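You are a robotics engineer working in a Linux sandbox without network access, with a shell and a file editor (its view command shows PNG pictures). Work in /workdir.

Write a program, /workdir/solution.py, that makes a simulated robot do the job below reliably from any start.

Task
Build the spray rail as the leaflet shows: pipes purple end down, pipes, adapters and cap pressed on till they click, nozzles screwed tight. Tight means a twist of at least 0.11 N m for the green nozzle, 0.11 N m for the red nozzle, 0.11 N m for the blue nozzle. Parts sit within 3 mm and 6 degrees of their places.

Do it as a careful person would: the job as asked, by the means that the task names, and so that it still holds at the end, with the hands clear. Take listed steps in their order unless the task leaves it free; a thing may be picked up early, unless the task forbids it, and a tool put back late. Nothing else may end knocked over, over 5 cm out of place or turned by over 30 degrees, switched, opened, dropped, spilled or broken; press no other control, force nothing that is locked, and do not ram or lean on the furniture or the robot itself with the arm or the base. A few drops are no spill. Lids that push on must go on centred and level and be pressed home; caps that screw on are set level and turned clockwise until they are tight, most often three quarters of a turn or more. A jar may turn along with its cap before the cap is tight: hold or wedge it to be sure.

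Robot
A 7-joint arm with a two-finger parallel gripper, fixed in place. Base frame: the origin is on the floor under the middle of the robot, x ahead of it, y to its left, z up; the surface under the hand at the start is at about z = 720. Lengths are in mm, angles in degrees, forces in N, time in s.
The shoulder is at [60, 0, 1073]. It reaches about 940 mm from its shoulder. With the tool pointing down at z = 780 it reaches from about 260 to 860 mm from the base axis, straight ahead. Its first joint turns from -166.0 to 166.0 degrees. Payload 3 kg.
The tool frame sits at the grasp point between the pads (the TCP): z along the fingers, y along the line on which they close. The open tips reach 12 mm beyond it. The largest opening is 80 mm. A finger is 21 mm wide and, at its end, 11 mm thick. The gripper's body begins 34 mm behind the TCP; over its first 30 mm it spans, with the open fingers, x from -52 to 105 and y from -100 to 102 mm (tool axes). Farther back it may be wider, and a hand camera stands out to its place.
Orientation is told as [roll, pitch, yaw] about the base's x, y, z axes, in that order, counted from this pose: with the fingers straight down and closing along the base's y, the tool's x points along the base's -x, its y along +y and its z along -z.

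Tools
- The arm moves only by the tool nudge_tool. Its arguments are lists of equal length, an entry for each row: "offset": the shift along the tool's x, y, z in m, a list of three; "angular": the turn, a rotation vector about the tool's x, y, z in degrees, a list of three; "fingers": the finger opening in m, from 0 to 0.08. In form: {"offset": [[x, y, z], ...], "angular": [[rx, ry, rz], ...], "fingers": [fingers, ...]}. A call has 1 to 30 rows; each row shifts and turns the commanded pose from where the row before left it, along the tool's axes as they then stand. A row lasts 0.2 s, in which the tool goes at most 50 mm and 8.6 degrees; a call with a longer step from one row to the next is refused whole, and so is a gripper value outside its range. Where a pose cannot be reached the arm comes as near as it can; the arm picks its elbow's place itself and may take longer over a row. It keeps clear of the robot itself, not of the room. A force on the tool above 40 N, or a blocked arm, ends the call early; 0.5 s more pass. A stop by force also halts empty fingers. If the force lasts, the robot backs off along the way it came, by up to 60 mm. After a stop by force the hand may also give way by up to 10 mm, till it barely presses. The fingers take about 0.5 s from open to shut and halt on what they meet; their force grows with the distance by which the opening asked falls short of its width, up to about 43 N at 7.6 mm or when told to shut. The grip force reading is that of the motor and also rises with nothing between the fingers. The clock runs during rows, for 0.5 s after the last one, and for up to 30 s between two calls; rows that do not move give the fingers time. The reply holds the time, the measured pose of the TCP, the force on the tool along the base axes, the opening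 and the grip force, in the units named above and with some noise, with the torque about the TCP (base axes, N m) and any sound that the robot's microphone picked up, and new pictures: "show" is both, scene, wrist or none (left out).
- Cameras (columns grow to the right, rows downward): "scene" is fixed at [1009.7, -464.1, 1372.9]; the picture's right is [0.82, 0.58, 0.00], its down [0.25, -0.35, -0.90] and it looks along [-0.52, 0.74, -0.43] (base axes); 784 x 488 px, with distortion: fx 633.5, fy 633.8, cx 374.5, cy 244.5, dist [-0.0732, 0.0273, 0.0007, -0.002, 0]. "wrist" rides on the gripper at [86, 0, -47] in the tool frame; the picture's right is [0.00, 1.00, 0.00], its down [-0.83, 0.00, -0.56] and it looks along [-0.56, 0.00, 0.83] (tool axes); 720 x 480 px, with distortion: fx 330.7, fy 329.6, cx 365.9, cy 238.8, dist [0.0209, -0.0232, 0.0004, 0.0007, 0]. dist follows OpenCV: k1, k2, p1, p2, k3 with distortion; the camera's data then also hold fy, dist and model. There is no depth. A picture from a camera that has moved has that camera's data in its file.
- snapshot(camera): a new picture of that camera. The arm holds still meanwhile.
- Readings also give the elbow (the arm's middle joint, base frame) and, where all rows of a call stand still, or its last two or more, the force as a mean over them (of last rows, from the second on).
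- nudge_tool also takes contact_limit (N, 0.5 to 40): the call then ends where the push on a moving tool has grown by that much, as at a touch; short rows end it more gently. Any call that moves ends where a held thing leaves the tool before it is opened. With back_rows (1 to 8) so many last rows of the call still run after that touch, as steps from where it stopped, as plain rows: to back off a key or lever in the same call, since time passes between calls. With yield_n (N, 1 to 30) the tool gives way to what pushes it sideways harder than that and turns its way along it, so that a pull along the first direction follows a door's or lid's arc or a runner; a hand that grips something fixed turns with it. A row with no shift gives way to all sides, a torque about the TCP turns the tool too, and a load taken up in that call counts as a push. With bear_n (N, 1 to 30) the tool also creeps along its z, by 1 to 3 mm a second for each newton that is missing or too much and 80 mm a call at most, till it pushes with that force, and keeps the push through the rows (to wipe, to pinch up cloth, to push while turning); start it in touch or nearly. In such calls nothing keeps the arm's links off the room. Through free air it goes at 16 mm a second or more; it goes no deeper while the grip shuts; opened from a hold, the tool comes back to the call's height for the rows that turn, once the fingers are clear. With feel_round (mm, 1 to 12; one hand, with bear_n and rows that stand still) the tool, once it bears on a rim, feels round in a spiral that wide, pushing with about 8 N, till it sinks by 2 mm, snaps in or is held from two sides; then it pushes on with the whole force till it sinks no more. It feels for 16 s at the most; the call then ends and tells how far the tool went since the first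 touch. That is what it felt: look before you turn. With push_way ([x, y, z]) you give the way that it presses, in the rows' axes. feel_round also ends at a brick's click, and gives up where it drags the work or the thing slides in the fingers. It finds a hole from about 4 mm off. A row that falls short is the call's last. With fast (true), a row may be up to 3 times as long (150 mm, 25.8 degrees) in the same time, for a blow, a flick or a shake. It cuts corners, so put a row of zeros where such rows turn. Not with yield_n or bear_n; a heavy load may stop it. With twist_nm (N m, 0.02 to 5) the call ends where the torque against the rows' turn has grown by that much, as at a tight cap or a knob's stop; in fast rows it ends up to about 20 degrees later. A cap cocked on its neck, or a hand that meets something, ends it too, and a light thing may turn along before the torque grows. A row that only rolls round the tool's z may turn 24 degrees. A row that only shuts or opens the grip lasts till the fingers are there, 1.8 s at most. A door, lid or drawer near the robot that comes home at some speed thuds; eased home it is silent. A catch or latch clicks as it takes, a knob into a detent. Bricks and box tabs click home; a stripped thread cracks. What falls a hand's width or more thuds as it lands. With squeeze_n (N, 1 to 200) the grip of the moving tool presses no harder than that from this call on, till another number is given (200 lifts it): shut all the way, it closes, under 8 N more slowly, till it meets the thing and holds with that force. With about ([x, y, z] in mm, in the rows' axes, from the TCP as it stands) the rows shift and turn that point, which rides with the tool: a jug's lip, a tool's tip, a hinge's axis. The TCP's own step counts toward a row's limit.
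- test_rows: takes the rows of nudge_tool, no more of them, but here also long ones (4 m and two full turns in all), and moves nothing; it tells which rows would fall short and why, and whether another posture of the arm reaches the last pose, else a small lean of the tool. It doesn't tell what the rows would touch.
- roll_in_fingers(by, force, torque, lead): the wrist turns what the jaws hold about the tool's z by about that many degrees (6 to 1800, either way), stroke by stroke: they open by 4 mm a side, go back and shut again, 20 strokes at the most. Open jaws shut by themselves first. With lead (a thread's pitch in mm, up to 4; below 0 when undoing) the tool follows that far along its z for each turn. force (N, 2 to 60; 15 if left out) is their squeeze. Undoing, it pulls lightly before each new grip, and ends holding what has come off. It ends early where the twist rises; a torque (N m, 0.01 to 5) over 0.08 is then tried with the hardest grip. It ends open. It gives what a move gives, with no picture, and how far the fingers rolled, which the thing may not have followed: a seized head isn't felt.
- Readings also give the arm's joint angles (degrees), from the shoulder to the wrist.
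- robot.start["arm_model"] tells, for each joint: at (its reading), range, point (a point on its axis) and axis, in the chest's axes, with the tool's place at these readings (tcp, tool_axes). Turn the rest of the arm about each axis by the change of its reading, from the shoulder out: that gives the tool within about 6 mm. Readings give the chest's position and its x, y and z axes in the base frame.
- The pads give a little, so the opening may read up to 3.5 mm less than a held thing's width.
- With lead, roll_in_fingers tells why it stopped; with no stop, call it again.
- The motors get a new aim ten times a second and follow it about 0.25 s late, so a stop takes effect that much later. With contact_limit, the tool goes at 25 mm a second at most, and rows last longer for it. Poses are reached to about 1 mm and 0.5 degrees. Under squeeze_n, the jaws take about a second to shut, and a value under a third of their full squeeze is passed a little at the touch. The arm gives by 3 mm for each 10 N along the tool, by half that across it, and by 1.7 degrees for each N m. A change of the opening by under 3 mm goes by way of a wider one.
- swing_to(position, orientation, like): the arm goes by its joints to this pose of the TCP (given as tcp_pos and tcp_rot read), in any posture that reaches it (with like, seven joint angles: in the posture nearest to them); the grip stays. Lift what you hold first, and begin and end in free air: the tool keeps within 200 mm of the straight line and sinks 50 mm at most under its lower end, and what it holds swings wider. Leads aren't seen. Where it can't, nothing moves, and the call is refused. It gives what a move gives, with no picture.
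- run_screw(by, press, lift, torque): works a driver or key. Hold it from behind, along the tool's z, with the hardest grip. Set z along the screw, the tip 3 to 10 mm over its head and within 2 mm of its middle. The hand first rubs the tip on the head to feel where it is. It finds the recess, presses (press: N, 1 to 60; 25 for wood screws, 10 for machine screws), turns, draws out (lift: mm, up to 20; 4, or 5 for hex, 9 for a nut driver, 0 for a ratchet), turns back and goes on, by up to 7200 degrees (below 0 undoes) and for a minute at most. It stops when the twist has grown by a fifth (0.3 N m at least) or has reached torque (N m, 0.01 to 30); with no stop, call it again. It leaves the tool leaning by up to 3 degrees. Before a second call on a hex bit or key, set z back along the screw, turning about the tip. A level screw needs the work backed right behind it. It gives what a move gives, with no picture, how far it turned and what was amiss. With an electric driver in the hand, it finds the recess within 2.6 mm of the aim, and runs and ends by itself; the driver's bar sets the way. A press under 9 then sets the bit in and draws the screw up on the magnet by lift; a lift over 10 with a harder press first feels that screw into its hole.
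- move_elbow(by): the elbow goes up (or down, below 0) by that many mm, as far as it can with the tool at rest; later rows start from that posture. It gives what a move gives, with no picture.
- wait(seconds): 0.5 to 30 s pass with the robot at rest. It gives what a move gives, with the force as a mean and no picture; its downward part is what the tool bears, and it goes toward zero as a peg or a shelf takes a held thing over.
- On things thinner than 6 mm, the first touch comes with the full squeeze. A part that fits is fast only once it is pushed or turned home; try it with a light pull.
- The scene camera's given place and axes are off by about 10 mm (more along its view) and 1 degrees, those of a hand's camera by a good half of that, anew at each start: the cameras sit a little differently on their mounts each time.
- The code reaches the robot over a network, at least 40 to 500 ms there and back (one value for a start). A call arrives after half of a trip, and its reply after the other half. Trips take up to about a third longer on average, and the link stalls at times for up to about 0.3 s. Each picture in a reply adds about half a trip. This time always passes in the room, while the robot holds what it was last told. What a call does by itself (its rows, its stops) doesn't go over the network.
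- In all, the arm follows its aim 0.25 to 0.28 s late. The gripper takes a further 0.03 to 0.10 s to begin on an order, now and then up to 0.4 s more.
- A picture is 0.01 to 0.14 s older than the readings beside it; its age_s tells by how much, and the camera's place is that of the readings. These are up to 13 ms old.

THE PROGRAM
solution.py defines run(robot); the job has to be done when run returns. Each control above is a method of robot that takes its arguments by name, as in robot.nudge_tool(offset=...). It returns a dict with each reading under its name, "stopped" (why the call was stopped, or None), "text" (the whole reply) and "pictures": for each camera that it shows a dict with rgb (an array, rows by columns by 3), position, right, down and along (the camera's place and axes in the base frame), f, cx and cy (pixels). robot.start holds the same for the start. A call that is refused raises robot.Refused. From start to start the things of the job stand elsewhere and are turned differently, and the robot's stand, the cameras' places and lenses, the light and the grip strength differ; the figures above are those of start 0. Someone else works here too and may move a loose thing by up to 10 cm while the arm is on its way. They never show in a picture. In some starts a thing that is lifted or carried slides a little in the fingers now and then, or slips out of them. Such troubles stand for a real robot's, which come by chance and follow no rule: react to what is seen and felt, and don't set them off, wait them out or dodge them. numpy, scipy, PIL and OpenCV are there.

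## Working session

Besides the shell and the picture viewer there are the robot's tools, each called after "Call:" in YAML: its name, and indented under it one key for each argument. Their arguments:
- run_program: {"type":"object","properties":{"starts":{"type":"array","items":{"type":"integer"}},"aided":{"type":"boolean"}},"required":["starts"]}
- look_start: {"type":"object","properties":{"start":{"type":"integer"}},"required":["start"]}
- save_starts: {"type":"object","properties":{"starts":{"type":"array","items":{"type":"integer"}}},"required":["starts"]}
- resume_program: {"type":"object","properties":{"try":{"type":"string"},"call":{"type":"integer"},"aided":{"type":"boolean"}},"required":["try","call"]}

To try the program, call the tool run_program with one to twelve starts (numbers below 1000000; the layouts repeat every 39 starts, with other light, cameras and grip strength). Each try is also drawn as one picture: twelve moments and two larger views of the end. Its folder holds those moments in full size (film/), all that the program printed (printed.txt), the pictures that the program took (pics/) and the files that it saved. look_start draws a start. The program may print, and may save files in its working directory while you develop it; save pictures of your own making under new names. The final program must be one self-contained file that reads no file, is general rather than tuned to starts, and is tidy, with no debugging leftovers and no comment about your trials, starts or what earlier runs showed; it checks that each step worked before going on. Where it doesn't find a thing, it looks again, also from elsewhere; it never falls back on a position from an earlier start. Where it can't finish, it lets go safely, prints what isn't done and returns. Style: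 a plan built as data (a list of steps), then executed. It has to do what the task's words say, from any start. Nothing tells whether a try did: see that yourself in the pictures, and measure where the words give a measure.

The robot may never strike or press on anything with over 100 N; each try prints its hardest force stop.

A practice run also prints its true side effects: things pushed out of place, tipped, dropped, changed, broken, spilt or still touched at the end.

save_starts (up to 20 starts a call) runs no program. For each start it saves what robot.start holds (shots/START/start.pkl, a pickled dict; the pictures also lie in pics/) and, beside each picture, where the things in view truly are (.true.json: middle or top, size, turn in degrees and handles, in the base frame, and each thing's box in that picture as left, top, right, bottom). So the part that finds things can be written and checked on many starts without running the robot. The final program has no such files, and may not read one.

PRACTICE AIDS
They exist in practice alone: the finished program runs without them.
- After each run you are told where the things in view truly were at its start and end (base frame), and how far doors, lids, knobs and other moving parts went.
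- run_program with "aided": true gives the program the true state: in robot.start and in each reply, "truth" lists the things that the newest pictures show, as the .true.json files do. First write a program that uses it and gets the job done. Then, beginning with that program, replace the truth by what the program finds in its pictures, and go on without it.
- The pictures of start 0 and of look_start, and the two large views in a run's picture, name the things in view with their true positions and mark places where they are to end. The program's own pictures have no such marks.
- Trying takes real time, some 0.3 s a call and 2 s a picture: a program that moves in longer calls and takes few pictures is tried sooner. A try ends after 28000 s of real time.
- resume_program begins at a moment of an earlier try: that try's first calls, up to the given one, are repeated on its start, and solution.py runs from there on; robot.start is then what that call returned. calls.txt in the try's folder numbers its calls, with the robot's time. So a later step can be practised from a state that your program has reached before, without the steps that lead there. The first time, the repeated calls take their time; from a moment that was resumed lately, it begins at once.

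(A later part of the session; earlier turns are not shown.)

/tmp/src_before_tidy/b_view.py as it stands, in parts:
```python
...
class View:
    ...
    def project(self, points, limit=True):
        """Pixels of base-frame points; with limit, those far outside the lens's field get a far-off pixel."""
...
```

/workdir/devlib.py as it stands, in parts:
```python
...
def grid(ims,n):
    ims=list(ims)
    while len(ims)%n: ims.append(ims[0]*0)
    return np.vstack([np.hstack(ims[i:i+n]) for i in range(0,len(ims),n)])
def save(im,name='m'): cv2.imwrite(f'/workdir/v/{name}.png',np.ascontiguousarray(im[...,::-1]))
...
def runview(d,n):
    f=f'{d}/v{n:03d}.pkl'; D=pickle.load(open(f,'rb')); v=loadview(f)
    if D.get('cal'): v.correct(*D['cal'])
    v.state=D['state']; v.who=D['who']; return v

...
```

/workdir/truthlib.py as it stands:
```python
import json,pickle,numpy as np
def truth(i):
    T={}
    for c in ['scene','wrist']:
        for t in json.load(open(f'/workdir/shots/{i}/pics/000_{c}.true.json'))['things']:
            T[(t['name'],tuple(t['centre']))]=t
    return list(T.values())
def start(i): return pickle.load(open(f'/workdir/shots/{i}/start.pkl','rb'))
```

Call:
run_program:
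  starts: [50,51,53,54,55,56]
  aided: true

```text
start 50: the program ran to its end; ended at 1693 s after 1115 calls; force stops 0; side effects: none; picture: runs/033_start50/film.png
truly, at the start (base frame, mm): yellow screen middle [723.0, 318.0, 733.0], turned -3.0 degrees; yellow screen middle [450.0, 304.0, 733.0], turned 158.0 degrees; yellow screen middle [432.0, 211.0, 733.0], turned 44.0 degrees; long riser middle [231.0, 663.0, 792.0], turned -34.0 degrees; short riser middle [120.0, 640.0, 757.0], turned 102.0 degrees; medium riser middle [117.0, 737.0, 770.0], turned 100.0 degrees; stub pipe middle [290.0, 318.0, 746.0], turned -35.0 degrees; black adapter middle [344.0, 681.0, 741.0], turned -102.0 degrees; purple adapter middle [139.0, 433.0, 741.0], turned -54.0 degrees; grey adapter middle [276.0, 819.0, 741.0], turned 123.0 degrees; green nozzle middle [466.0, 359.0, 731.0], turned -28.0 degrees; red nozzle middle [261.0, 552.0, 731.0], turned -37.0 degrees; blue nozzle middle [519.0, 306.0, 731.0], turned 103.0 degrees; flush cap middle [378.0, 234.0, 733.0], turned 70.0 degrees; screen board middle [594.0, 247.0, 729.0], turned -45.0 degrees
truly, at the end (base frame, mm): long riser middle [354.0, 587.0, 841.0], turned -55.0 degrees; short riser middle [417.0, 523.0, 816.0], turned 114.0 degrees; medium riser middle [481.0, 460.0, 828.0], turned 148.0 degrees; stub pipe middle [544.0, 396.0, 804.0], turned -57.0 degrees; black adapter middle [354.0, 587.0, 906.0], turned -61.0 degrees; purple adapter middle [417.0, 523.0, 856.0], turned -74.0 degrees; grey adapter middle [481.0, 460.0, 881.0], turned 147.0 degrees; green nozzle middle [354.0, 587.0, 928.0], turned -4.0 degrees; red nozzle middle [417.0, 523.0, 878.0], turned -24.0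 degrees; blue nozzle middle [481.0, 460.0, 903.0], turned 81.0 degrees; flush cap middle [544.0, 396.0, 824.0], turned 100.0 degrees; screen board middle [594.0, 247.0, 729.0], turned -45.0 degrees; spray rail leaflet middle [566.0, 685.0, 853.0], turned -45.0 degrees
truly, parts that move: brown mailer left inner wall turns from 90 (shut) to 0 (open) degrees: 0 at the start, 0 to 0 on the way, 0 at the end
short riser: the arm was stopped on its way (the held thing left the tool)
stub pipe: the arm was stopped on its way (stopped in row 7: the held thing left the tool; the commanded pose is now the measured one)
stub pipe: the arm was stopped on its way (the held thing left the tool)
medium riser: the arm was stopped on its way (the held thing left the tool)
black adapter: the arm was stopped on its way (the held thing left the tool)
third screen: the arm was stopped on its way (the held thing left the tool)
The spray rail is built.

start 51: the program ran to its end; ended at 1717 s after 903 calls; force stops 0; side effects: none; picture: runs/033_start51/film.png
truly, at the start (base frame, mm): yellow screen middle [511.0, 144.0, 733.0], turned 15.0 degrees; yellow screen middle [379.0, 248.0, 733.0], turned -179.0 degrees; yellow screen middle [450.0, 330.0, 733.0], turned 12.0 degrees; long riser middle [297.0, 725.0, 792.0], turned -24.0 degrees; short riser middle [422.0, 406.0, 757.0], turned -77.0 degrees; medium riser middle [380.0, 327.0, 770.0], turned 64.0 degrees; stub pipe middle [311.0, 347.0, 746.0], turned -43.0 degrees; black adapter middle [312.0, 415.0, 741.0], turned -131.0 degrees; purple adapter middle [328.0, 511.0, 741.0], turned -45.0 degrees; grey adapter middle [135.0, 458.0, 741.0], turned 84.0 degrees; green nozzle middle [205.0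, 386.0, 731.0], turned -59.0 degrees; red nozzle middle [739.0, 383.0, 731.0], turned -56.0 degrees; blue nozzle middle [552.0, 66.0, 731.0], turned -120.0 degrees; flush cap middle [498.0, 270.0, 733.0], turned -114.0 degrees; screen board middle [629.0, 212.0, 729.0], turned -45.0 degrees; blue tape spool middle [831.0, 46.0, 728.0], turned -45.0 degrees
truly, at the end (base frame, mm): long riser middle [389.0, 552.0, 841.0], turned -44.0 degrees; short riser middle [452.0, 488.0, 816.0], turned 93.0 degrees; medium riser middle [516.0, 424.0, 828.0], turned 64.0 degrees; stub pipe middle [580.0, 361.0, 804.0], turned -92.0 degrees; black adapter middle [389.0, 552.0, 906.0], turned -33.0 degrees; purple adapter middle [452.0, 488.0, 856.0], turned 9.0 degrees; grey adapter middle [516.0, 424.0, 881.0], turned 40.0 degrees; green nozzle middle [389.0, 552.0, 928.0], turned -100.0 degrees; red nozzle middle [452.0, 488.0, 878.0], turned -57.0 degrees; blue nozzle middle [516.0, 424.0, 903.0], turned -109.0 degrees; flush cap middle [580.0, 361.0, 824.0], turned -84.0 degrees; screen board middle [629.0, 212.0, 729.0], turned -45.0 degrees; spray rail leaflet middle [560.0, 708.0, 853.0], turned -45.0 degrees
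truly, parts that move: brown mailer left inner wall turns from 90 (shut) to 0 (open) degrees: 0 at the start, 0 to 0 on the way, 0 at the end; brown mailer left wall top turns from 90 (shut) to 0 (open) degrees: 0 at the start, 0 to 0 on the way, 0 at the end
short riser: the arm was stopped on its way (the held thing left the tool)
short riser: something has been moved
short riser: the hand has no room for it
short riser: something has been moved
The spray rail is built.

start 53: the program ran to its end; ended at 2462 s after 1297 calls; force stops 0; side effects: none; picture: runs/033_start53/film.png
truly, at the start (base frame, mm): yellow screen middle [393.0, 410.0, 733.0], turned 139.0 degrees; yellow screen middle [458.0, 569.0, 733.0], turned 175.0 degrees; yellow screen middle [459.0, 414.0, 733.0], turned 79.0 degrees; long riser middle [204.0, 801.0, 792.0], turned -38.0 degrees; short riser middle [171.0, 541.0, 757.0], turned -171.0 degrees; medium riser middle [277.0, 720.0, 770.0], turned 74.0 degrees; stub pipe middle [251.0, 405.0, 746.0], turned 73.0 degrees; black adapter middle [589.0, 395.0, 741.0], turned -29.0 degrees; purple adapter middle [337.0, 509.0, 741.0], turned -27.0 degrees; grey adapter middle [249.0, 591.0, 741.0], turned -16.0 degrees; green nozzle middle [302.0, 283.0, 731.0], turned -174.0 degrees; red nozzle middle [480.0, 310.0, 731.0], turned 88.0 degrees; blue nozzle middle [358.0, 249.0, 731.0], turned 29.0 degrees; flush cap middle [354.0, 443.0, 733.0], turned 32.0 degrees
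truly, at the end (base frame, mm): long riser middle [318.0, 622.0, 841.0], turned -19.0 degrees; short riser middle [382.0, 559.0, 816.0], turned -152.0 degrees; medium riser middle [445.0, 495.0, 828.0], turned 34.0 degrees; stub pipe middle [509.0, 431.0, 804.0], turned 53.0 degrees; black adapter middle [318.0, 622.0, 906.0], turned -83.0 degrees; purple adapter middle [382.0, 559.0, 856.0], turned 16.0 degrees; grey adapter middle [445.0, 495.0, 881.0], turned 26.0 degrees; green nozzle middle [318.0, 622.0, 928.0], turned 163.0 degrees; red nozzle middle [382.0, 559.0, 878.0], turned 75.0 degrees; blue nozzle middle [445.0, 495.0, 903.0], turned -85.0 degrees; flush cap middle [509.0, 431.0, 824.0], turned 82.0 degrees; spray rail leaflet middle [639.0, 623.0, 853.0], turned -46.0 degrees; screen board middle [559.0, 283.0, 729.0], turned -45.0 degrees
truly, parts that move: brown mailer left inner wall turns from 90 (shut) to 0 (open) degrees: 0 at the start, 0 to 0 on the way, 0 at the end; brown mailer left wall top turns from 90 (shut) to 0 (open) degrees: 0 at the start, 0 to 0 on the way, 0 at the end
second screen: the arm was stopped on its way (the held thing left the tool)
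short riser: the arm was stopped on its way (stopped in row 1: the held thing left the tool; the commanded pose is now the measured one)
second screen: something has been moved
second screen: something has been moved
blue nozzle: the arm was stopped on its way (the held thing left the tool)
The spray rail is built.

start 54: the program ran to its end; ended at 1619 s after 815 calls; force stops 0; side effects: none; picture: runs/033_start54/film.png
truly, at the start (base frame, mm): yellow screen middle [415.0, 373.0, 733.0], turned -176.0 degrees; yellow screen middle [471.0, 313.0, 733.0], turned -171.0 degrees; yellow screen middle [772.0, 301.0, 733.0], turned -8.0 degrees; long riser middle [327.0, 706.0, 792.0], turned -35.0 degrees; short riser middle [258.0, 781.0, 757.0], turned -176.0 degrees; medium riser middle [178.0, 798.0, 770.0], turned -58.0 degrees; stub pipe middle [500.0, 393.0, 746.0], turned 69.0 degrees; black adapter middle [491.0, 619.0, 741.0], turned 136.0 degrees; purple adapter middle [357.0, 452.0, 741.0], turned -21.0 degrees; grey adapter middle [541.0, 338.0, 741.0], turned 25.0 degrees; green nozzle middle [612.0, 361.0, 731.0], turned 156.0 degrees; red nozzle middle [647.0, 180.0, 731.0], turned 12.0 degrees; blue nozzle middle [410.0, 516.0, 731.0], turned 140.0 degrees; flush cap middle [668.0, 493.0, 733.0], turned -85.0 degrees; screen board middle [629.0, 283.0, 729.0], turned -45.0 degrees
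truly, at the end (base frame, mm): long riser middle [389.0, 622.0, 841.0], turned -35.0 degrees; short riser middle [452.0, 559.0, 816.0], turned 175.0 degrees; medium riser middle [516.0, 495.0, 828.0], turned 132.0 degrees; stub pipe middle [580.0, 431.0, 804.0], turned 90.0 degrees; black adapter middle [389.0, 622.0, 906.0], turned -144.0 degrees; purple adapter middle [452.0, 559.0, 856.0], turned -15.0 degrees; grey adapter middle [516.0, 495.0, 881.0], turned 31.0 degrees; green nozzle middle [736.0, 533.0, 731.0], turned 12.0 degrees; red nozzle middle [452.0, 559.0, 878.0], turned 22.0 degrees; blue nozzle middle [516.0, 495.0, 903.0], turned -18.0 degrees; flush cap middle [567.0, 129.0, 733.0], turned -96.0 degrees; spray rail leaflet middle [577.0, 780.0, 853.0], turned -57.0 degrees; screen board middle [629.0, 283.0, 729.0], turned -45.0 degrees
truly, parts that move: brown mailer left inner wall turns from 90 (shut) to 0 (open) degrees: 0 at the start, 0 to 0 on the way, 0 at the end
red nozzle: the arm was stopped on its way (the held thing left the tool)
green nozzle: the arm was stopped on its way (the held thing left the tool)
green nozzle: the hand has no room for it
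green nozzle: the hand has no room for it
green nozzle: the hand has no room for it
green nozzle: the hand has no room for it
green nozzle: the hand has no room for it
green nozzle: the hand has no room for it
green nozzle: the hand has no room for it
green nozzle: the hand has no room for it
green nozzle: the hand has no room for it
Stopped: the green nozzle could not be fitted
Not done: green nozzle, flush cap

start 55: the program ran to its end; ended at 3024 s after 1136 calls; force stops 0; side effects: none; picture: runs/033_start55/film.png
truly, at the start (base frame, mm): yellow screen middle [421.0, 276.0, 733.0], turned -156.0 degrees; yellow screen middle [460.0, 328.0, 733.0], turned -117.0 degrees; yellow screen middle [494.0, 448.0, 733.0], turned 73.0 degrees; long riser middle [221.0, 674.0, 792.0], turned -54.0 degrees; short riser middle [195.0, 411.0, 757.0], turned -169.0 degrees; medium riser middle [-28.0, 588.0, 770.0], turned -51.0 degrees; stub pipe middle [150.0, 464.0, 746.0], turned -155.0 degrees; black adapter middle [303.0, 447.0, 741.0], turned 100.0 degrees; purple adapter middle [98.0, 711.0, 741.0], turned 102.0 degrees; grey adapter middle [253.0, 795.0, 741.0], turned 134.0 degrees; green nozzle middle [587.0, 443.0, 731.0], turned -37.0 degrees; red nozzle middle [279.0, 318.0, 731.0], turned 31.0 degrees; blue nozzle middle [92.0, 445.0, 731.0], turned -107.0 degrees; flush cap middle [336.0, 345.0, 733.0], turned -92.0 degrees; spray rail leaflet middle [618.0, 604.0, 853.0], turned -43.0 degrees; screen board middle [523.0, 247.0, 729.0], turned -45.0 degrees
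truly, at the end (base frame, mm): yellow screen middle [237.0, 485.0, 727.0], turned -126.0 degrees; yellow screen middle [460.0, 328.0, 733.0], turned -117.0 degrees; yellow screen middle [494.0, 448.0, 733.0], turned 73.0 degrees; long riser middle [283.0, 587.0, 841.0], turned -64.0 degrees; short riser middle [346.0, 523.0, 816.0], turned -179.0 degrees; medium riser middle [410.0, 460.0, 828.0], turned -94.0 degrees; stub pipe middle [474.0, 396.0, 804.0], turned 175.0 degrees; black adapter middle [283.0, 587.0, 906.0], turned 159.0 degrees; purple adapter middle [346.0, 523.0, 856.0], turned 82.0 degrees; grey adapter middle [410.0, 460.0, 881.0], turned -166.0 degrees; green nozzle middle [634.0, 67.0, 731.0], turned -46.0 degrees; red nozzle middle [279.0, 318.0, 731.0], turned 31.0 degrees; blue nozzle middle [92.0, 445.0, 731.0], turned -107.0 degrees; flush cap middle [336.0, 345.0, 733.0], turned -92.0 degrees; spray rail leaflet middle [618.0, 604.0, 853.0], turned -43.0 degrees; screen board middle [523.0, 247.0, 729.0], turned -45.0 degrees
truly, parts that move: brown mailer left inner wall turns from 90 (shut) to 0 (open) degrees: 0 at the start, 0 to 0 on the way, 0 at the end
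green nozzle: the arm was stopped on its way (the held thing left the tool)
medium riser: the arm was stopped on its way (the held thing left the tool)
first screen: the arm was stopped on its way (the held thing left the tool)
first screen: the hand has no room for it
first screen: the hand has no room for it
first screen: the hand has no room for it
first screen: the hand has no room for it
first screen: the hand has no room for it
first screen: the hand has no room for it
first screen: the hand has no room for it
first screen: the hand has no room for it
first screen: the hand has no room for it
Stopped: the first screen could not be fitted
Not done: first screen, second screen, third screen, red nozzle, blue nozzle, green nozzle, flush cap

start 56: the program ran to its end; ended at 1199 s after 766 calls; force stops 0; side effects: none; picture: runs/033_start56/film.png
truly, at the start (base frame, mm): yellow screen middle [647.0, 282.0, 733.0], turned -58.0 degrees; yellow screen middle [448.0, 247.0, 733.0], turned 83.0 degrees; yellow screen middle [437.0, 385.0, 733.0], turned 137.0 degrees; long riser middle [222.0, 739.0, 792.0], turned -53.0 degrees; short riser middle [383.0, 452.0, 757.0], turned 86.0 degrees; medium riser middle [446.0, 576.0, 770.0], turned -60.0 degrees; stub pipe middle [219.0, 618.0, 746.0], turned -97.0 degrees; black adapter middle [258.0, 395.0, 741.0], turned 37.0 degrees; purple adapter middle [335.0, 501.0, 741.0], turned -4.0 degrees; grey adapter middle [359.0, 394.0, 741.0], turned 26.0 degrees; green nozzle middle [397.0, 319.0, 731.0], turned 32.0 degrees; red nozzle middle [606.0, 205.0, 731.0], turned 143.0 degrees; blue nozzle middle [510.0, 313.0, 731.0], turned -66.0 degrees; flush cap middle [553.0, 371.0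, 733.0], turned 112.0 degrees
truly, at the end (base frame, mm): long riser middle [318.0, 622.0, 841.0], turned -63.0 degrees; short riser middle [382.0, 559.0, 816.0], turned 106.0 degrees; medium riser middle [445.0, 495.0, 828.0], turned 50.0 degrees; stub pipe middle [509.0, 431.0, 804.0], turned -37.0 degrees; black adapter middle [318.0, 622.0, 906.0], turned 24.0 degrees; purple adapter middle [382.0, 559.0, 856.0], turned 48.0 degrees; grey adapter middle [445.0, 495.0, 881.0], turned 14.0 degrees; green nozzle middle [318.0, 622.0, 928.0], turned 26.0 degrees; red nozzle middle [382.0, 559.0, 878.0], turned 140.0 degrees; blue nozzle middle [445.0, 495.0, 903.0], turned -115.0 degrees; flush cap middle [509.0, 431.0, 824.0], turned 82.0 degrees; screen board middle [559.0, 283.0, 729.0], turned -45.0 degrees; spray rail leaflet middle [549.0, 734.0, 853.0], turned -50.0 degrees
short riser: the arm was stopped on its way (the held thing left the tool)
grey adapter: the arm was stopped on its way (the held thing left the tool)
The spray rail is built.
```

```bash
cd /workdir; for s in 50 51 53 54 55 56; do echo "== $s"; ./sl 033_start$s 150 | grep "DROPPED\|^     >\|^## \|missing \['" | grep -v "arm was stopped" | awk '!(/no room/ && seen[$0]++)' | head -30; done
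```

```text
== 50
## DROPPED short riser [118.8, 640.1, 950.8] [-339. -128.]
     > short riser 0.33 [94.0, 719.7, 733.4] tilt 90 light -0.41
     > stub pipe 0.39 [319.3, 479.9, 733.4] tilt 90 light -0.34
## DROPPED stub pipe [293.9, 387.8, 876.5] [ -36. -183.]
     > stub pipe 0.45 [294.6, 387.4, 733.4] tilt 90 light -0.24
## DROPPED medium riser [156.6, 601.5, 967.2] [-284. -129.]
     > medium riser 0.39 [29.9, 553.2, 733.4] tilt 90 light -0.31
## DROPPED black adapter [606.3, 226.7, 887.8] [299. -76.]
     > black adapter 0.40 [620.9, 139.2, 741.0] tilt 0 light -1.28
## DROPPED third screen [632.9, 388.1, 893.7] [203.  57.]
     > third screen 0.48 [712.5, 328.0, 733.0] tilt 0 light -0.68
## The spray rail is built.
== 51
   SEARCH cpu 54 missing ['short riser']
     > short riser 0.55 [422.0, 406.7, 757.5] tilt 0 light -0.47
## DROPPED short riser [447.4, 474.4, 950.2] [-39. -13.]
     > short riser 0.37 [349.4, 410.2, 733.4] tilt 90 light -0.39
     > short riser 0.44 [383.8, 407.5, 733.4] tilt 90 light -0.34
## short riser: something has been moved
     > short riser 0.41 [383.8, 407.5, 733.4] tilt 90 light -0.30
## short riser: the hand has no room for it
     > short riser 0.46 [751.1, -37.0, 733.4] tilt 90 light -0.18
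## short riser: something has been moved
## The spray rail is built.
== 53
## DROPPED second screen [592.7, 29.4, 825.9] [ 479. -225.]
   SEARCH cpu 10 missing ['second screen']
   SEARCH cpu 44 missing ['second screen']
   SEARCH cpu 44 missing ['second screen']
   SEARCH cpu 30 missing ['second screen']
     > short riser 0.43 [200.8, 500.1, 733.4] tilt 90 light -0.25
   SEARCH cpu 17 missing ['second screen']
   SEARCH cpu 36 missing ['second screen']
   SEARCH cpu 43 missing ['second screen']
   SEARCH cpu 7 missing ['second screen']
     > second screen 0.22 [646.5, 47.9, 726.6] tilt 84 light -0.22
   SEARCH cpu 9 missing ['second screen']
   SEARCH cpu 31 missing ['second screen']
   SEARCH cpu 38 missing ['second screen']
## second screen: something has been moved
   SEARCH cpu 8 missing ['second screen']
     > second screen 0.21 [647.3, 47.8, 726.6] tilt 84 light -0.22
     > second screen 0.36 [645.7, 48.1, 726.6] tilt 84 light -0.34
## second screen: something has been moved
## DROPPED blue nozzle [420.0, 382.2, 905.1] [107. -98.]
     > blue nozzle 0.36 [373.4, 296.9, 731.7] tilt 90 light -0.74
## The spray rail is built.
== 54
## DROPPED red nozzle [629.7, 266.4, 949.5] [287. -81.]
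     > red nozzle 0.53 [646.4, 181.9, 731.7] tilt 0 light -1.07
## DROPPED green nozzle [431.1, 590.1, 979.5] [-82.   7.]
     > green nozzle 0.42 [734.7, 532.4, 731.7] tilt 180 light -0.96
     > green nozzle 0.36 [735.1, 532.6, 731.7] tilt 180 light -0.84
## green nozzle: the hand has no room for it
     > green nozzle 0.38 [736.3, 532.6, 731.7] tilt 0 light -0.86
     > green nozzle 0.38 [736.3, 532.6, 731.7] tilt 0 light -0.86
     > green nozzle 0.38 [735.5, 532.5, 731.7] tilt 180 light -0.79
     > green nozzle 0.37 [736.1, 532.5, 731.7] tilt 0 light -0.84
     > green nozzle 0.39 [736.5, 532.2, 731.7] tilt 0 light -0.84
     > green nozzle 0.39 [736.3, 532.7, 731.7] tilt 0 light -0.84
     > green nozzle 0.39 [736.1, 532.6, 731.7] tilt 0 light -0.85
     > green nozzle 0.37 [736.2, 532.6, 731.7] tilt 0 light -0.85
## Stopped: the green nozzle could not be fitted
## Not done: green nozzle, flush cap
== 55
## DROPPED green nozzle [634.8, 62.8, 903.5] [ 484. -122.]
     > green nozzle 0.45 [634.4, 65.9, 731.7] tilt 0 light -0.89
## DROPPED medium riser [69.9, 591.6, 966.1] [-290. -147.]
     > medium riser 0.55 [-20.5, 587.8, 770.0] tilt 0 light -0.58
## DROPPED first screen [335.1, 519.4, 964.6] [-51. -10.]
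   SEARCH cpu 11 missing ['first screen']
   SEARCH cpu 40 missing ['first screen']
   SEARCH cpu 33 missing ['first screen']
     > first screen 0.38 [237.2, 484.6, 726.6] tilt 84 light -0.46
   SEARCH cpu 21 missing ['first screen']
   SEARCH cpu 44 missing ['first screen']
   SEARCH cpu 45 missing ['first screen']
## first screen: the hand has no room for it
     > first screen 0.38 [237.4, 484.6, 726.6] tilt 84 light -0.37
   SEARCH cpu 18 missing ['first screen']
     > first screen 0.20 [235.8, 485.3, 726.6] tilt 96 light -0.46
   SEARCH cpu 20 missing ['first screen']
   SEARCH cpu 42 missing ['first screen']
   SEARCH cpu 42 missing ['first screen']
     > first screen 0.39 [237.4, 484.7, 726.6] tilt 84 light -0.36
   SEARCH cpu 17 missing ['first screen']
   SEARCH cpu 44 missing ['first screen']
   SEARCH cpu 41 missing ['first screen']
     > first screen 0.37 [237.4, 484.9, 726.6] tilt 84 light -0.38
   SEARCH cpu 18 missing ['first screen']
   SEARCH cpu 38 missing ['first screen']
   SEARCH cpu 42 missing ['first screen']
     > first screen 0.38 [237.4, 484.4, 726.6] tilt 84 light -0.35
   SEARCH cpu 18 missing ['first screen']
   SEARCH cpu 41 missing ['first screen']
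== 56
## DROPPED short riser [383.5, 451.6, 908.4] [ 32. -75.]
     > short riser 0.54 [383.7, 452.6, 757.5] tilt 0 light -0.54
## DROPPED grey adapter [359.4, 391.9, 845.4] [  57. -134.]
   SEARCH cpu 55 missing ['grey adapter']
     > grey adapter 0.32 [358.7, 394.1, 741.0] tilt 0 light -0.70
## The spray rail is built.
```

```bash
cd /workdir; rm -f v/m.png; cat > t.py <<'EOF'
from devlib import *
ims=[]
for d,P in (('033_start54',[736,533,731]),('033_start55',[237,485,727])):
    fs=sorted(glob.glob(f'runs/{d}/v[0-9]*.pkl')); n=len(fs); got=0
    for k in range(n,n-30,-1):
        v=runview('runs/'+d,k)
        if 'find' in v.who and 'survey_views' not in v.who and got<3:
            im=v.rgb.copy(); c=v.project(np.array([P],float))[0]; cv2.circle(im,tuple(c.astype(int)),22,(255,0,0),1); ims.append(cv2.resize(im,(600,400),interpolation=cv2.INTER_AREA)); got+=1
save(grid(ims,3))
EOF
python t.py
```

```text
(no output)
```

View /workdir/v/m.png

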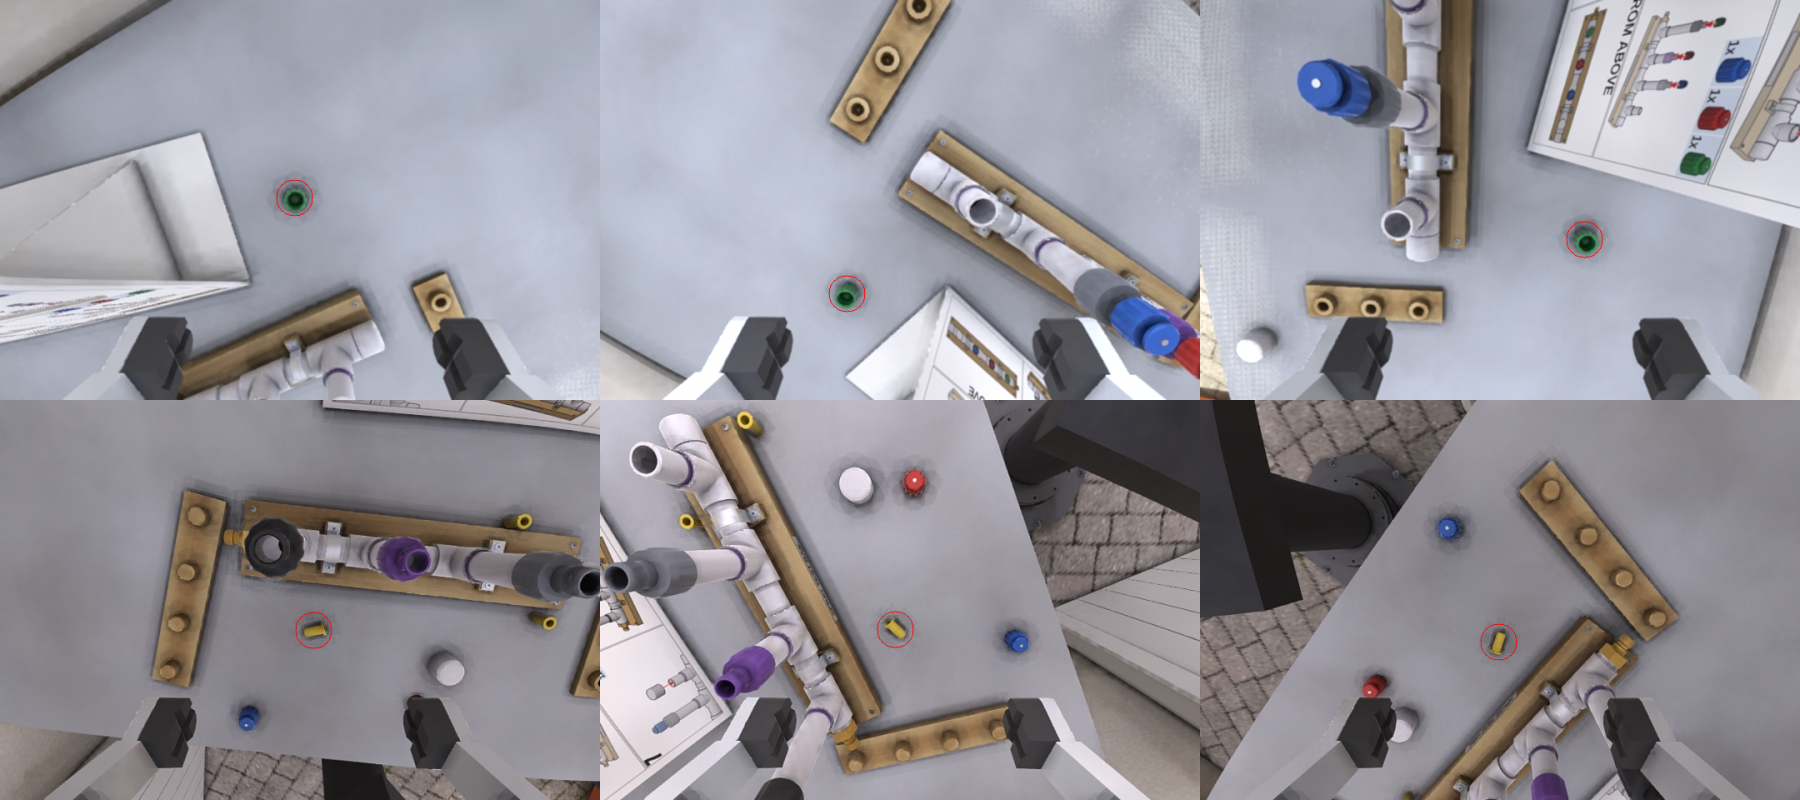

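```bash
cd /workdir; ls; wc -l src/*.py; cat build.sh; cat why.py
```

```text
R.npy
V0.pkl
bench_like.py
build.sh
calib0.py
cam0.py
dev.py
devlib.py
drops.py
dry.py
e1.py
exp_head.py
lib0.py
lib1.py
meas.py
moved.py
others.py
p.prof
pics
runs
shots
sl
solution.py
src
start0
sub.py
t.py
t1.py
t2.py
t_rail.py
tight.py
truthlib.py
v
why.py
x.py
zone.py
  106 src/a_base.py
  113 src/b_view.py
   80 src/c_rail.py
   64 src/d_calib.py
  119 src/e_shape.py
  148 src/f_fit.py
  136 src/g_bench.py
  121 src/h_parts.py
  151 src/j_plan.py
  165 src/k_arm.py
  209 src/l_scene.py
  235 src/m_hand.py
  364 src/n_work.py
 2011 total
#!/bin/bash
# usage: build.sh [extra.py ...]   (dev build with logging)
cd /workdir; cat src/*.py dev.py "$@" > solution.py; python -c "import ast;ast.parse(open('solution.py').read())"
from devlib import *
def oname(sc,o):
    b=sc.bench
    for k in ('flats','walls','manifold'):
        for i,x in enumerate(getattr(b,k)):
            if np.allclose(o.middle,x.middle) and np.allclose(o.half,x.half): return k+str(i)
    return ('table' if o.half[0]>1500 else 'obs')+str(np.round(b.rail.local(o.middle)))
def clearances(position, axes, obstacles, opening):
    points = hand_points(position, axes, opening)
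    return np.array([(thing.distance(points) - MARGINS).min() for thing in obstacles] + [100])
def why(sc,p,n=6,gl=None):
    obs=sc.obstacles(p); res=[]; w=WIDTHS[p.shape.kind]+9
    for c,g in gl or grips(p):
        for spin in range(0,360,10):
            pos,ax=tool_pose(g,p.pose,spin)
            r=min(reach_margin(pos,ax),reach_margin(pos+130*UP,ax))
            if r>-25 and abs(ax[2,1])<.45 and lean_of(ax)<70:
                cl=clearances(pos,ax,obs,w); k=cl.argmin(); pts=hand_points(pos,ax,w); i=(obs[k].distance(pts)-MARGINS).argmin()
                res.append((min(cl.min(),r),cl.min(),r,c,lean_of(ax),heading_and_lean(pos,ax)[0],angle_between(g.axis,-UP)*np.sign(g.axis[0]),g.foot.round(),oname(sc,obs[k]),((pts[i]-pos)@ax).round()))
    print(p.name,np.round(sc.bench.rail.local(p.pose.foot)),'axis',p.pose.axis,'cols: min clear reach cost lean heading slant')
    for r in sorted(res,key=lambda r:-r[0])[:n]: print('  ',np.round(r[1:7]),*r[7:])
```

```bash
cd /workdir; cat src/a_base.py src/b_view.py src/c_rail.py
```

```text
"""Builds the spray rail: pipes, adapters, screens, nozzles and cap, in the order of the leaflet.

Lengths are in mm, angles in degrees, forces in N. Every part is a solid of revolution; its pose is
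the middle of its lower end (its foot) and the direction of its axis.
"""
import copy
from dataclasses import dataclass, replace

import cv2
import numpy as np
from scipy.optimize import least_squares
from scipy.spatial.transform import Rotation

UP = np.array([0.0, 0.0, 1.0])
TOOL_DOWN = np.diag([-1.0, 1.0, -1.0])
SHOULDER = np.array([60.0, 0.0, 1073.0])
TABLE_Z = 720.0


class Trouble(Exception):
    """A step did not work out; the text says what was seen or felt."""


# ---------------------------------------------------------------- geometry

def unit(v):
    return v / np.maximum(np.linalg.norm(v, axis=-1, keepdims=True), 1e-9)


def turn(vector):
    return Rotation.from_rotvec(vector, degrees=True).as_matrix()


def turn_vector(matrix):
    return Rotation.from_matrix(matrix).as_rotvec(degrees=True)


def turn_between(axes, other_axes):
    return np.linalg.norm(turn_vector(axes.T @ other_axes))


def level(angle):
    """The horizontal unit vector at this angle from the base's x."""
    return np.array([np.cos(np.radians(angle)), np.sin(np.radians(angle)), 0.0])


def bearing(v):
    return np.degrees(np.arctan2(v[1], v[0]))


def angle_between(a, b):
    return np.degrees(np.arctan2(np.linalg.norm(np.cross(a, b)), a @ b))


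def shortest_turn(a, b):
    """The rotation vector that takes direction a to direction b."""
    return unit(np.cross(a, b)) * angle_between(a, b)


def at_height(point, z):
    return np.array([point[0], point[1], z], float)


def attitude(heading, pitch=0.0):
    """Tool axes: the hand's camera looks towards the heading; a positive pitch lifts the camera."""
    return turn(heading * UP) @ turn([0.0, pitch, 0.0]) @ TOOL_DOWN


def lean_of(axes):
    return np.degrees(np.arccos(np.clip(-axes[2, 2], -1, 1)))


def heading_and_lean(position, axes):
    """Splits tool axes into a heading, unwrapped to suit the last joint, and a lean from the vertical."""
    lean = shortest_turn(-UP, axes[:, 2])
    heading = turn_vector(turn(-lean) @ axes @ TOOL_DOWN)[2]
    outward = bearing(position - SHOULDER)
    return outward + (heading - outward + 135) % 360 - 135, lean


def forearm_slant(length):
    """The angle by which the forearm points below the line from the shoulder to a wrist this far away."""
    return np.degrees(np.arccos(min((length ** 2 + 393 ** 2 - 327 ** 2) / (2 * length * 393), 1))) + 12


def wrist_bend(flange, along):
    """How far the hand stays bent down from the forearm, less what a sideways lean needs. Below 0 the wrist flips."""
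    outward = unit(flange * [1, 1, 0])
    lean = np.arctan2(along @ outward, -along[2])
    out, up = flange @ outward - 88 * np.cos(lean), flange[2] - 88 * np.sin(lean)
    sideways = np.arcsin(min(abs(along[0] * outward[1] - along[1] * outward[0]), 1))
    return np.degrees(np.arctan2(out, -up) - lean - 0.25 * sideways) - forearm_slant(np.hypot(out, up)) + 4


def reach_margin(position, axes):
    """How far (mm, or degrees for the joints of the wrist) a pose is inside what the arm can do."""
    flange = position - 207 * axes[:, 2] - SHOULDER
    along = flange @ axes[:, 2]
    across = np.linalg.norm(flange - along * axes[:, 2])
    stretch = np.hypot(along, across - 88)
    heading = heading_and_lean(position, axes)[0] - bearing(position - SHOULDER)
    inner = min(np.linalg.norm(flange[:2]), np.linalg.norm((position - SHOULDER)[:2])) - 240
    bend = max(wrist_bend(flange, axes[:, 2]), 8 - lean_of(axes))
    return min(711 - stretch, inner, heading + 105, 195 - heading, 4 * bend)


# ---------------------------------------------------------------- pictures

CAMERA_MOUNT = np.array([85.8, 0.0, -47.5])
CAMERA_SLANT = 34.2


class View:
    """A picture with its camera. tool is the hand's pose and gap its opening, for a wrist picture."""

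    def __init__(self, picture, tool=None, gap=80.0):
        self.rgb = picture["rgb"]
        self.position = np.array(picture["position"], float)
        left, _, right = np.linalg.svd(np.array([picture["right"], picture["down"], picture["along"]]).T)
        self.axes = left @ right
        self.lens = np.array([[picture["f"], 0, picture["cx"]],
                              [0, picture.get("fy", picture["f"]), picture["cy"]], [0, 0, 1.0]])
        self.distortion = np.array(picture.get("dist", np.zeros(5)), float)
        self.tool, self.gap = tool, gap
        self.usable = np.ones(self.rgb.shape[:2], np.uint8)
        if tool is not None:
            self.mask_fingers(14)
        smooth = cv2.GaussianBlur(self.rgb.astype(np.float32), (0, 0), 0.7)
        logs = np.log(smooth + 10)
        typical = np.median(logs[self.usable > 0], 0)
        self.colours, self.cast = logs - typical, typical - typical.mean()
        self.glare = np.clip((smooth.max(-1) - 225) / 20, 0, 1)
        self.edges = edge_tensor(smooth)

    def correct(self, mount_error, cast):
        """Allows for the camera's colour cast and the error of its mount (a shift and a turn in its own axes)."""
        self.colours, self.cast = self.colours + (self.cast - cast), cast
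        self.position = self.position + self.axes @ mount_error[:3]
        self.axes = self.axes @ turn(mount_error[3:])
        self.mask_fingers(4)
        return self

    def mask_fingers(self, margin):
        self.usable[:] = 1
        position, axes = self.tool
        for side in (-1, 1):
            for block in FINGER_BLOCKS:
                corners = block_points(block, 100) + [0, self.gap / 2, 0]
                self.hide(position + (corners * [1, side, 1]) @ axes.T, margin)

    def hide(self, corners, margin):
        """Leaves out the part of the picture that a convex thing with these corners covers."""
        outline = cv2.convexHull(self.project(corners, limit=False).clip(-5000, 5000).round().astype(np.int32))
        cv2.fillConvexPoly(self.usable, outline, 0)
        cv2.polylines(self.usable, [outline], True, 0, 2 * margin + 1)

    def project(self, points, limit=True):
        """Pixels of base-frame points; with limit, those far outside the lens's field get a far-off pixel."""
        local = (np.asarray(points, float) - self.position) @ self.axes
        depth = np.maximum(local[..., 2], 1e-3)
        x, y = local[..., 0] / depth, local[..., 1] / depth
        r2 = np.minimum(x * x + y * y, 2.2)
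        k1, k2, p1, p2, k3 = self.distortion
        gain = 1 + r2 * (k1 + r2 * (k2 + r2 * k3))
        u = x * gain + 2 * p1 * x * y + p2 * (r2 + 2 * x * x)
        v = y * gain + p1 * (r2 + 2 * y * y) + 2 * p2 * x * y
        pixels = np.stack([u, v], -1) * np.diag(self.lens)[:2] + self.lens[:2, 2]
        if limit:
            pixels[r2 >= 2.2] = -1000
        return pixels

    def rays(self, pixels):
        """Sight lines in the camera's axes, at depth 1."""
        flat = cv2.undistortPoints(np.asarray(pixels, float).reshape(-1, 1, 2), self.lens, self.distortion)
        return np.c_[flat.reshape(-1, 2), np.ones(len(flat))]

    def on_level(self, pixels, z):
        rays = self.rays(pixels) @ self.axes.T
        return self.position + rays * (z - self.position[2]) / np.minimum(rays[:, 2:], -1e-3)

    def sample(self, image, pixels):
        grid = pixels.astype(np.float32).reshape(-1, pixels.shape[-2], 2)
        values = cv2.remap(image, grid, None, cv2.INTER_LINEAR, borderMode=cv2.BORDER_REPLICATE)
        return values.reshape(pixels.shape[:-1] + image.shape[2:])

    def shows(self, pixels):
        rows, columns = self.usable.shape
        x, y = pixels[..., 0].round().astype(int), pixels[..., 1].round().astype(int)
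        inside = (x > 1) & (x < columns - 2) & (y > 1) & (y < rows - 2)
        return inside & (self.usable[y.clip(0, rows - 1), x.clip(0, columns - 1)] > 0)


def edge_tensor(image):
    """The colour gradient's products (xx, xy, yy), scaled so that a clear edge peaks near 1."""
    light = cv2.GaussianBlur(image, (0, 0), 3) + 25
    across, down = (cv2.Sobel(image, -1, *order) / (8 * light) for order in ((1, 0), (0, 1)))
    tensor = np.stack([across * across, across * down, down * down], -1).mean(2)
    peak = cv2.dilate(np.sqrt(tensor[..., 0] + tensor[..., 2]), np.ones((5, 5)))
    return tensor / (peak[..., None] + 0.02) ** 2


def camera_pose(position, heading, tilt):
    """The tool pose that puts the hand's camera at a position, looking tilt degrees up from straight down."""
    axes = attitude(heading, CAMERA_SLANT - tilt)
    return position - axes @ CAMERA_MOUNT, axes


# A block is (x from, x to, y from, y to, z from, z to) in tool axes; a finger's y counts from its pad.
FINGER_BLOCKS = [(-10.5, 10.5, 0, 12, -9, 12), (-10.5, 10.5, 8, 19, -17, -7), (-10.5, 10.5, 12, 27, -36, -16)]


def block_points(block, spacing):
    """Points on the faces of a block, at most this far apart."""
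    low, high = np.reshape(block, (3, 2)).T
    ticks = [np.linspace(a, b, int(np.ceil((b - a) / spacing)) + 1) for a, b in zip(low, high)]
    points = np.stack(np.meshgrid(*ticks), -1).reshape(-1, 3)
    return points[((points == low) | (points == high)).any(1)]


# ---------------------------------------------------------------- finding the rail

SOCKET_OFFSETS = (-135.0, -45.0, 45.0, 135.0)
SOCKET_RIM_Z, SOCKET_FLOOR_Z, RAIL_BOARD_Z = 797.0, 778.0, 738.0


@dataclass
class Frame:
    """A place and a direction on the table. For the rail, u runs from the inlet and v away from its label."""
    middle: np.ndarray
    angle: float

    def point(self, u, v, z=TABLE_Z):
        u, v, z = (np.asarray(c, float)[..., None] for c in (u, v, z))
        return at_height(self.middle, 0) + u * level(self.angle) + v * level(self.angle + 90) + z * UP

    def local(self, points):
        offset = np.asarray(points) - self.middle
        return offset @ level(self.angle), offset @ level(self.angle + 90)

    @property
    def axes(self):
        return turn(self.angle * UP)

    def grid(self, u_range, v_range, step, z):
        return self.point(*np.meshgrid(np.arange(*u_range, step), np.arange(*v_range, step)), z)


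def woodiness(colours):
    """1 for the colour of wood or brass, 0 for grey."""
    red, green, blue = np.moveaxis(colours, -1, 0)
    return np.clip((red - blue - 0.2) / 0.2, 0, 1) * np.clip((green - blue - 0.05) / 0.1, 0, 1)


def seen_as(views, points, measure):
    """The mean of a measure of colour at some points, over the views that show them."""
    total, count = 0, 1e-3
    for view in views:
        pixels = view.project(points)
        shown = view.shows(pixels)
        total, count = total + measure(view.sample(view.colours, pixels)) * shown, count + shown
    return total / count


def mouthness(colours, step):
    """How much each place of a map with cells of this size looks like a socket's light rim round its dark mouth."""
    radius = np.hypot(*np.mgrid[-7:8, -7:8]) * step
    rim, hole = np.exp(-((radius - 15.2) / 2) ** 2), 1.0 * (radius < 10)
    contrast = cv2.filter2D(colours.mean(-1), -1, rim / rim.sum() - hole / hole.sum())
    return cv2.dilate(contrast.clip(-0.2, 0.6) / 0.6, np.ones((2, 2)))


def find_rail(views):
    """The best place for four mouths in a row over a wooden board, and a score from 0 to 1."""
    step, extent = 3.0, (-1000, 1000)
    plane = Frame(np.zeros(3), 0.0)
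    mouth = seen_as(views, plane.grid(extent, extent, step, SOCKET_RIM_Z), lambda colours: mouthness(colours, step))
    wood = cv2.blur(seen_as(views, plane.grid(extent, extent, step, RAIL_BOARD_Z), woodiness), (3, 3))
    rows, columns = np.nonzero(mouth > 0.3)
    first = plane.point(extent[0] + step * columns, extent[0] + step * rows)

    def values(image, points):
        cells = ((points[..., :2] - extent[0]) / step).round().astype(int).clip(0, len(image) - 1)
        return image[cells[..., 1], cells[..., 0]]

    best = (0.0, None)
    for angle in np.arange(-180, 180, 1.0):
        row = Frame(np.zeros(3), angle)
        middles = first - row.point(SOCKET_OFFSETS[1], 0, 0)
        distance = middles @ level(angle + 90)
        middles = middles[(distance > 300) & (np.linalg.norm(middles[:, :2], axis=1) < 950), None]
        if len(middles):
            mouths = values(mouth, middles + row.point(SOCKET_OFFSETS, 0, 0))
            strips = [values(wood, middles + row.point(np.arange(-180, 181, 30), v, 0)).mean(1) for v in (-34, 34)]
            scores = 0.3 * mouths.mean(1) + 0.3 * mouths.min(1) + 0.4 * np.maximum(*strips)
            if scores.max() > best[0]:
                best = (scores.max(), Frame(middles[scores.argmax(), 0], angle))
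    return best
```

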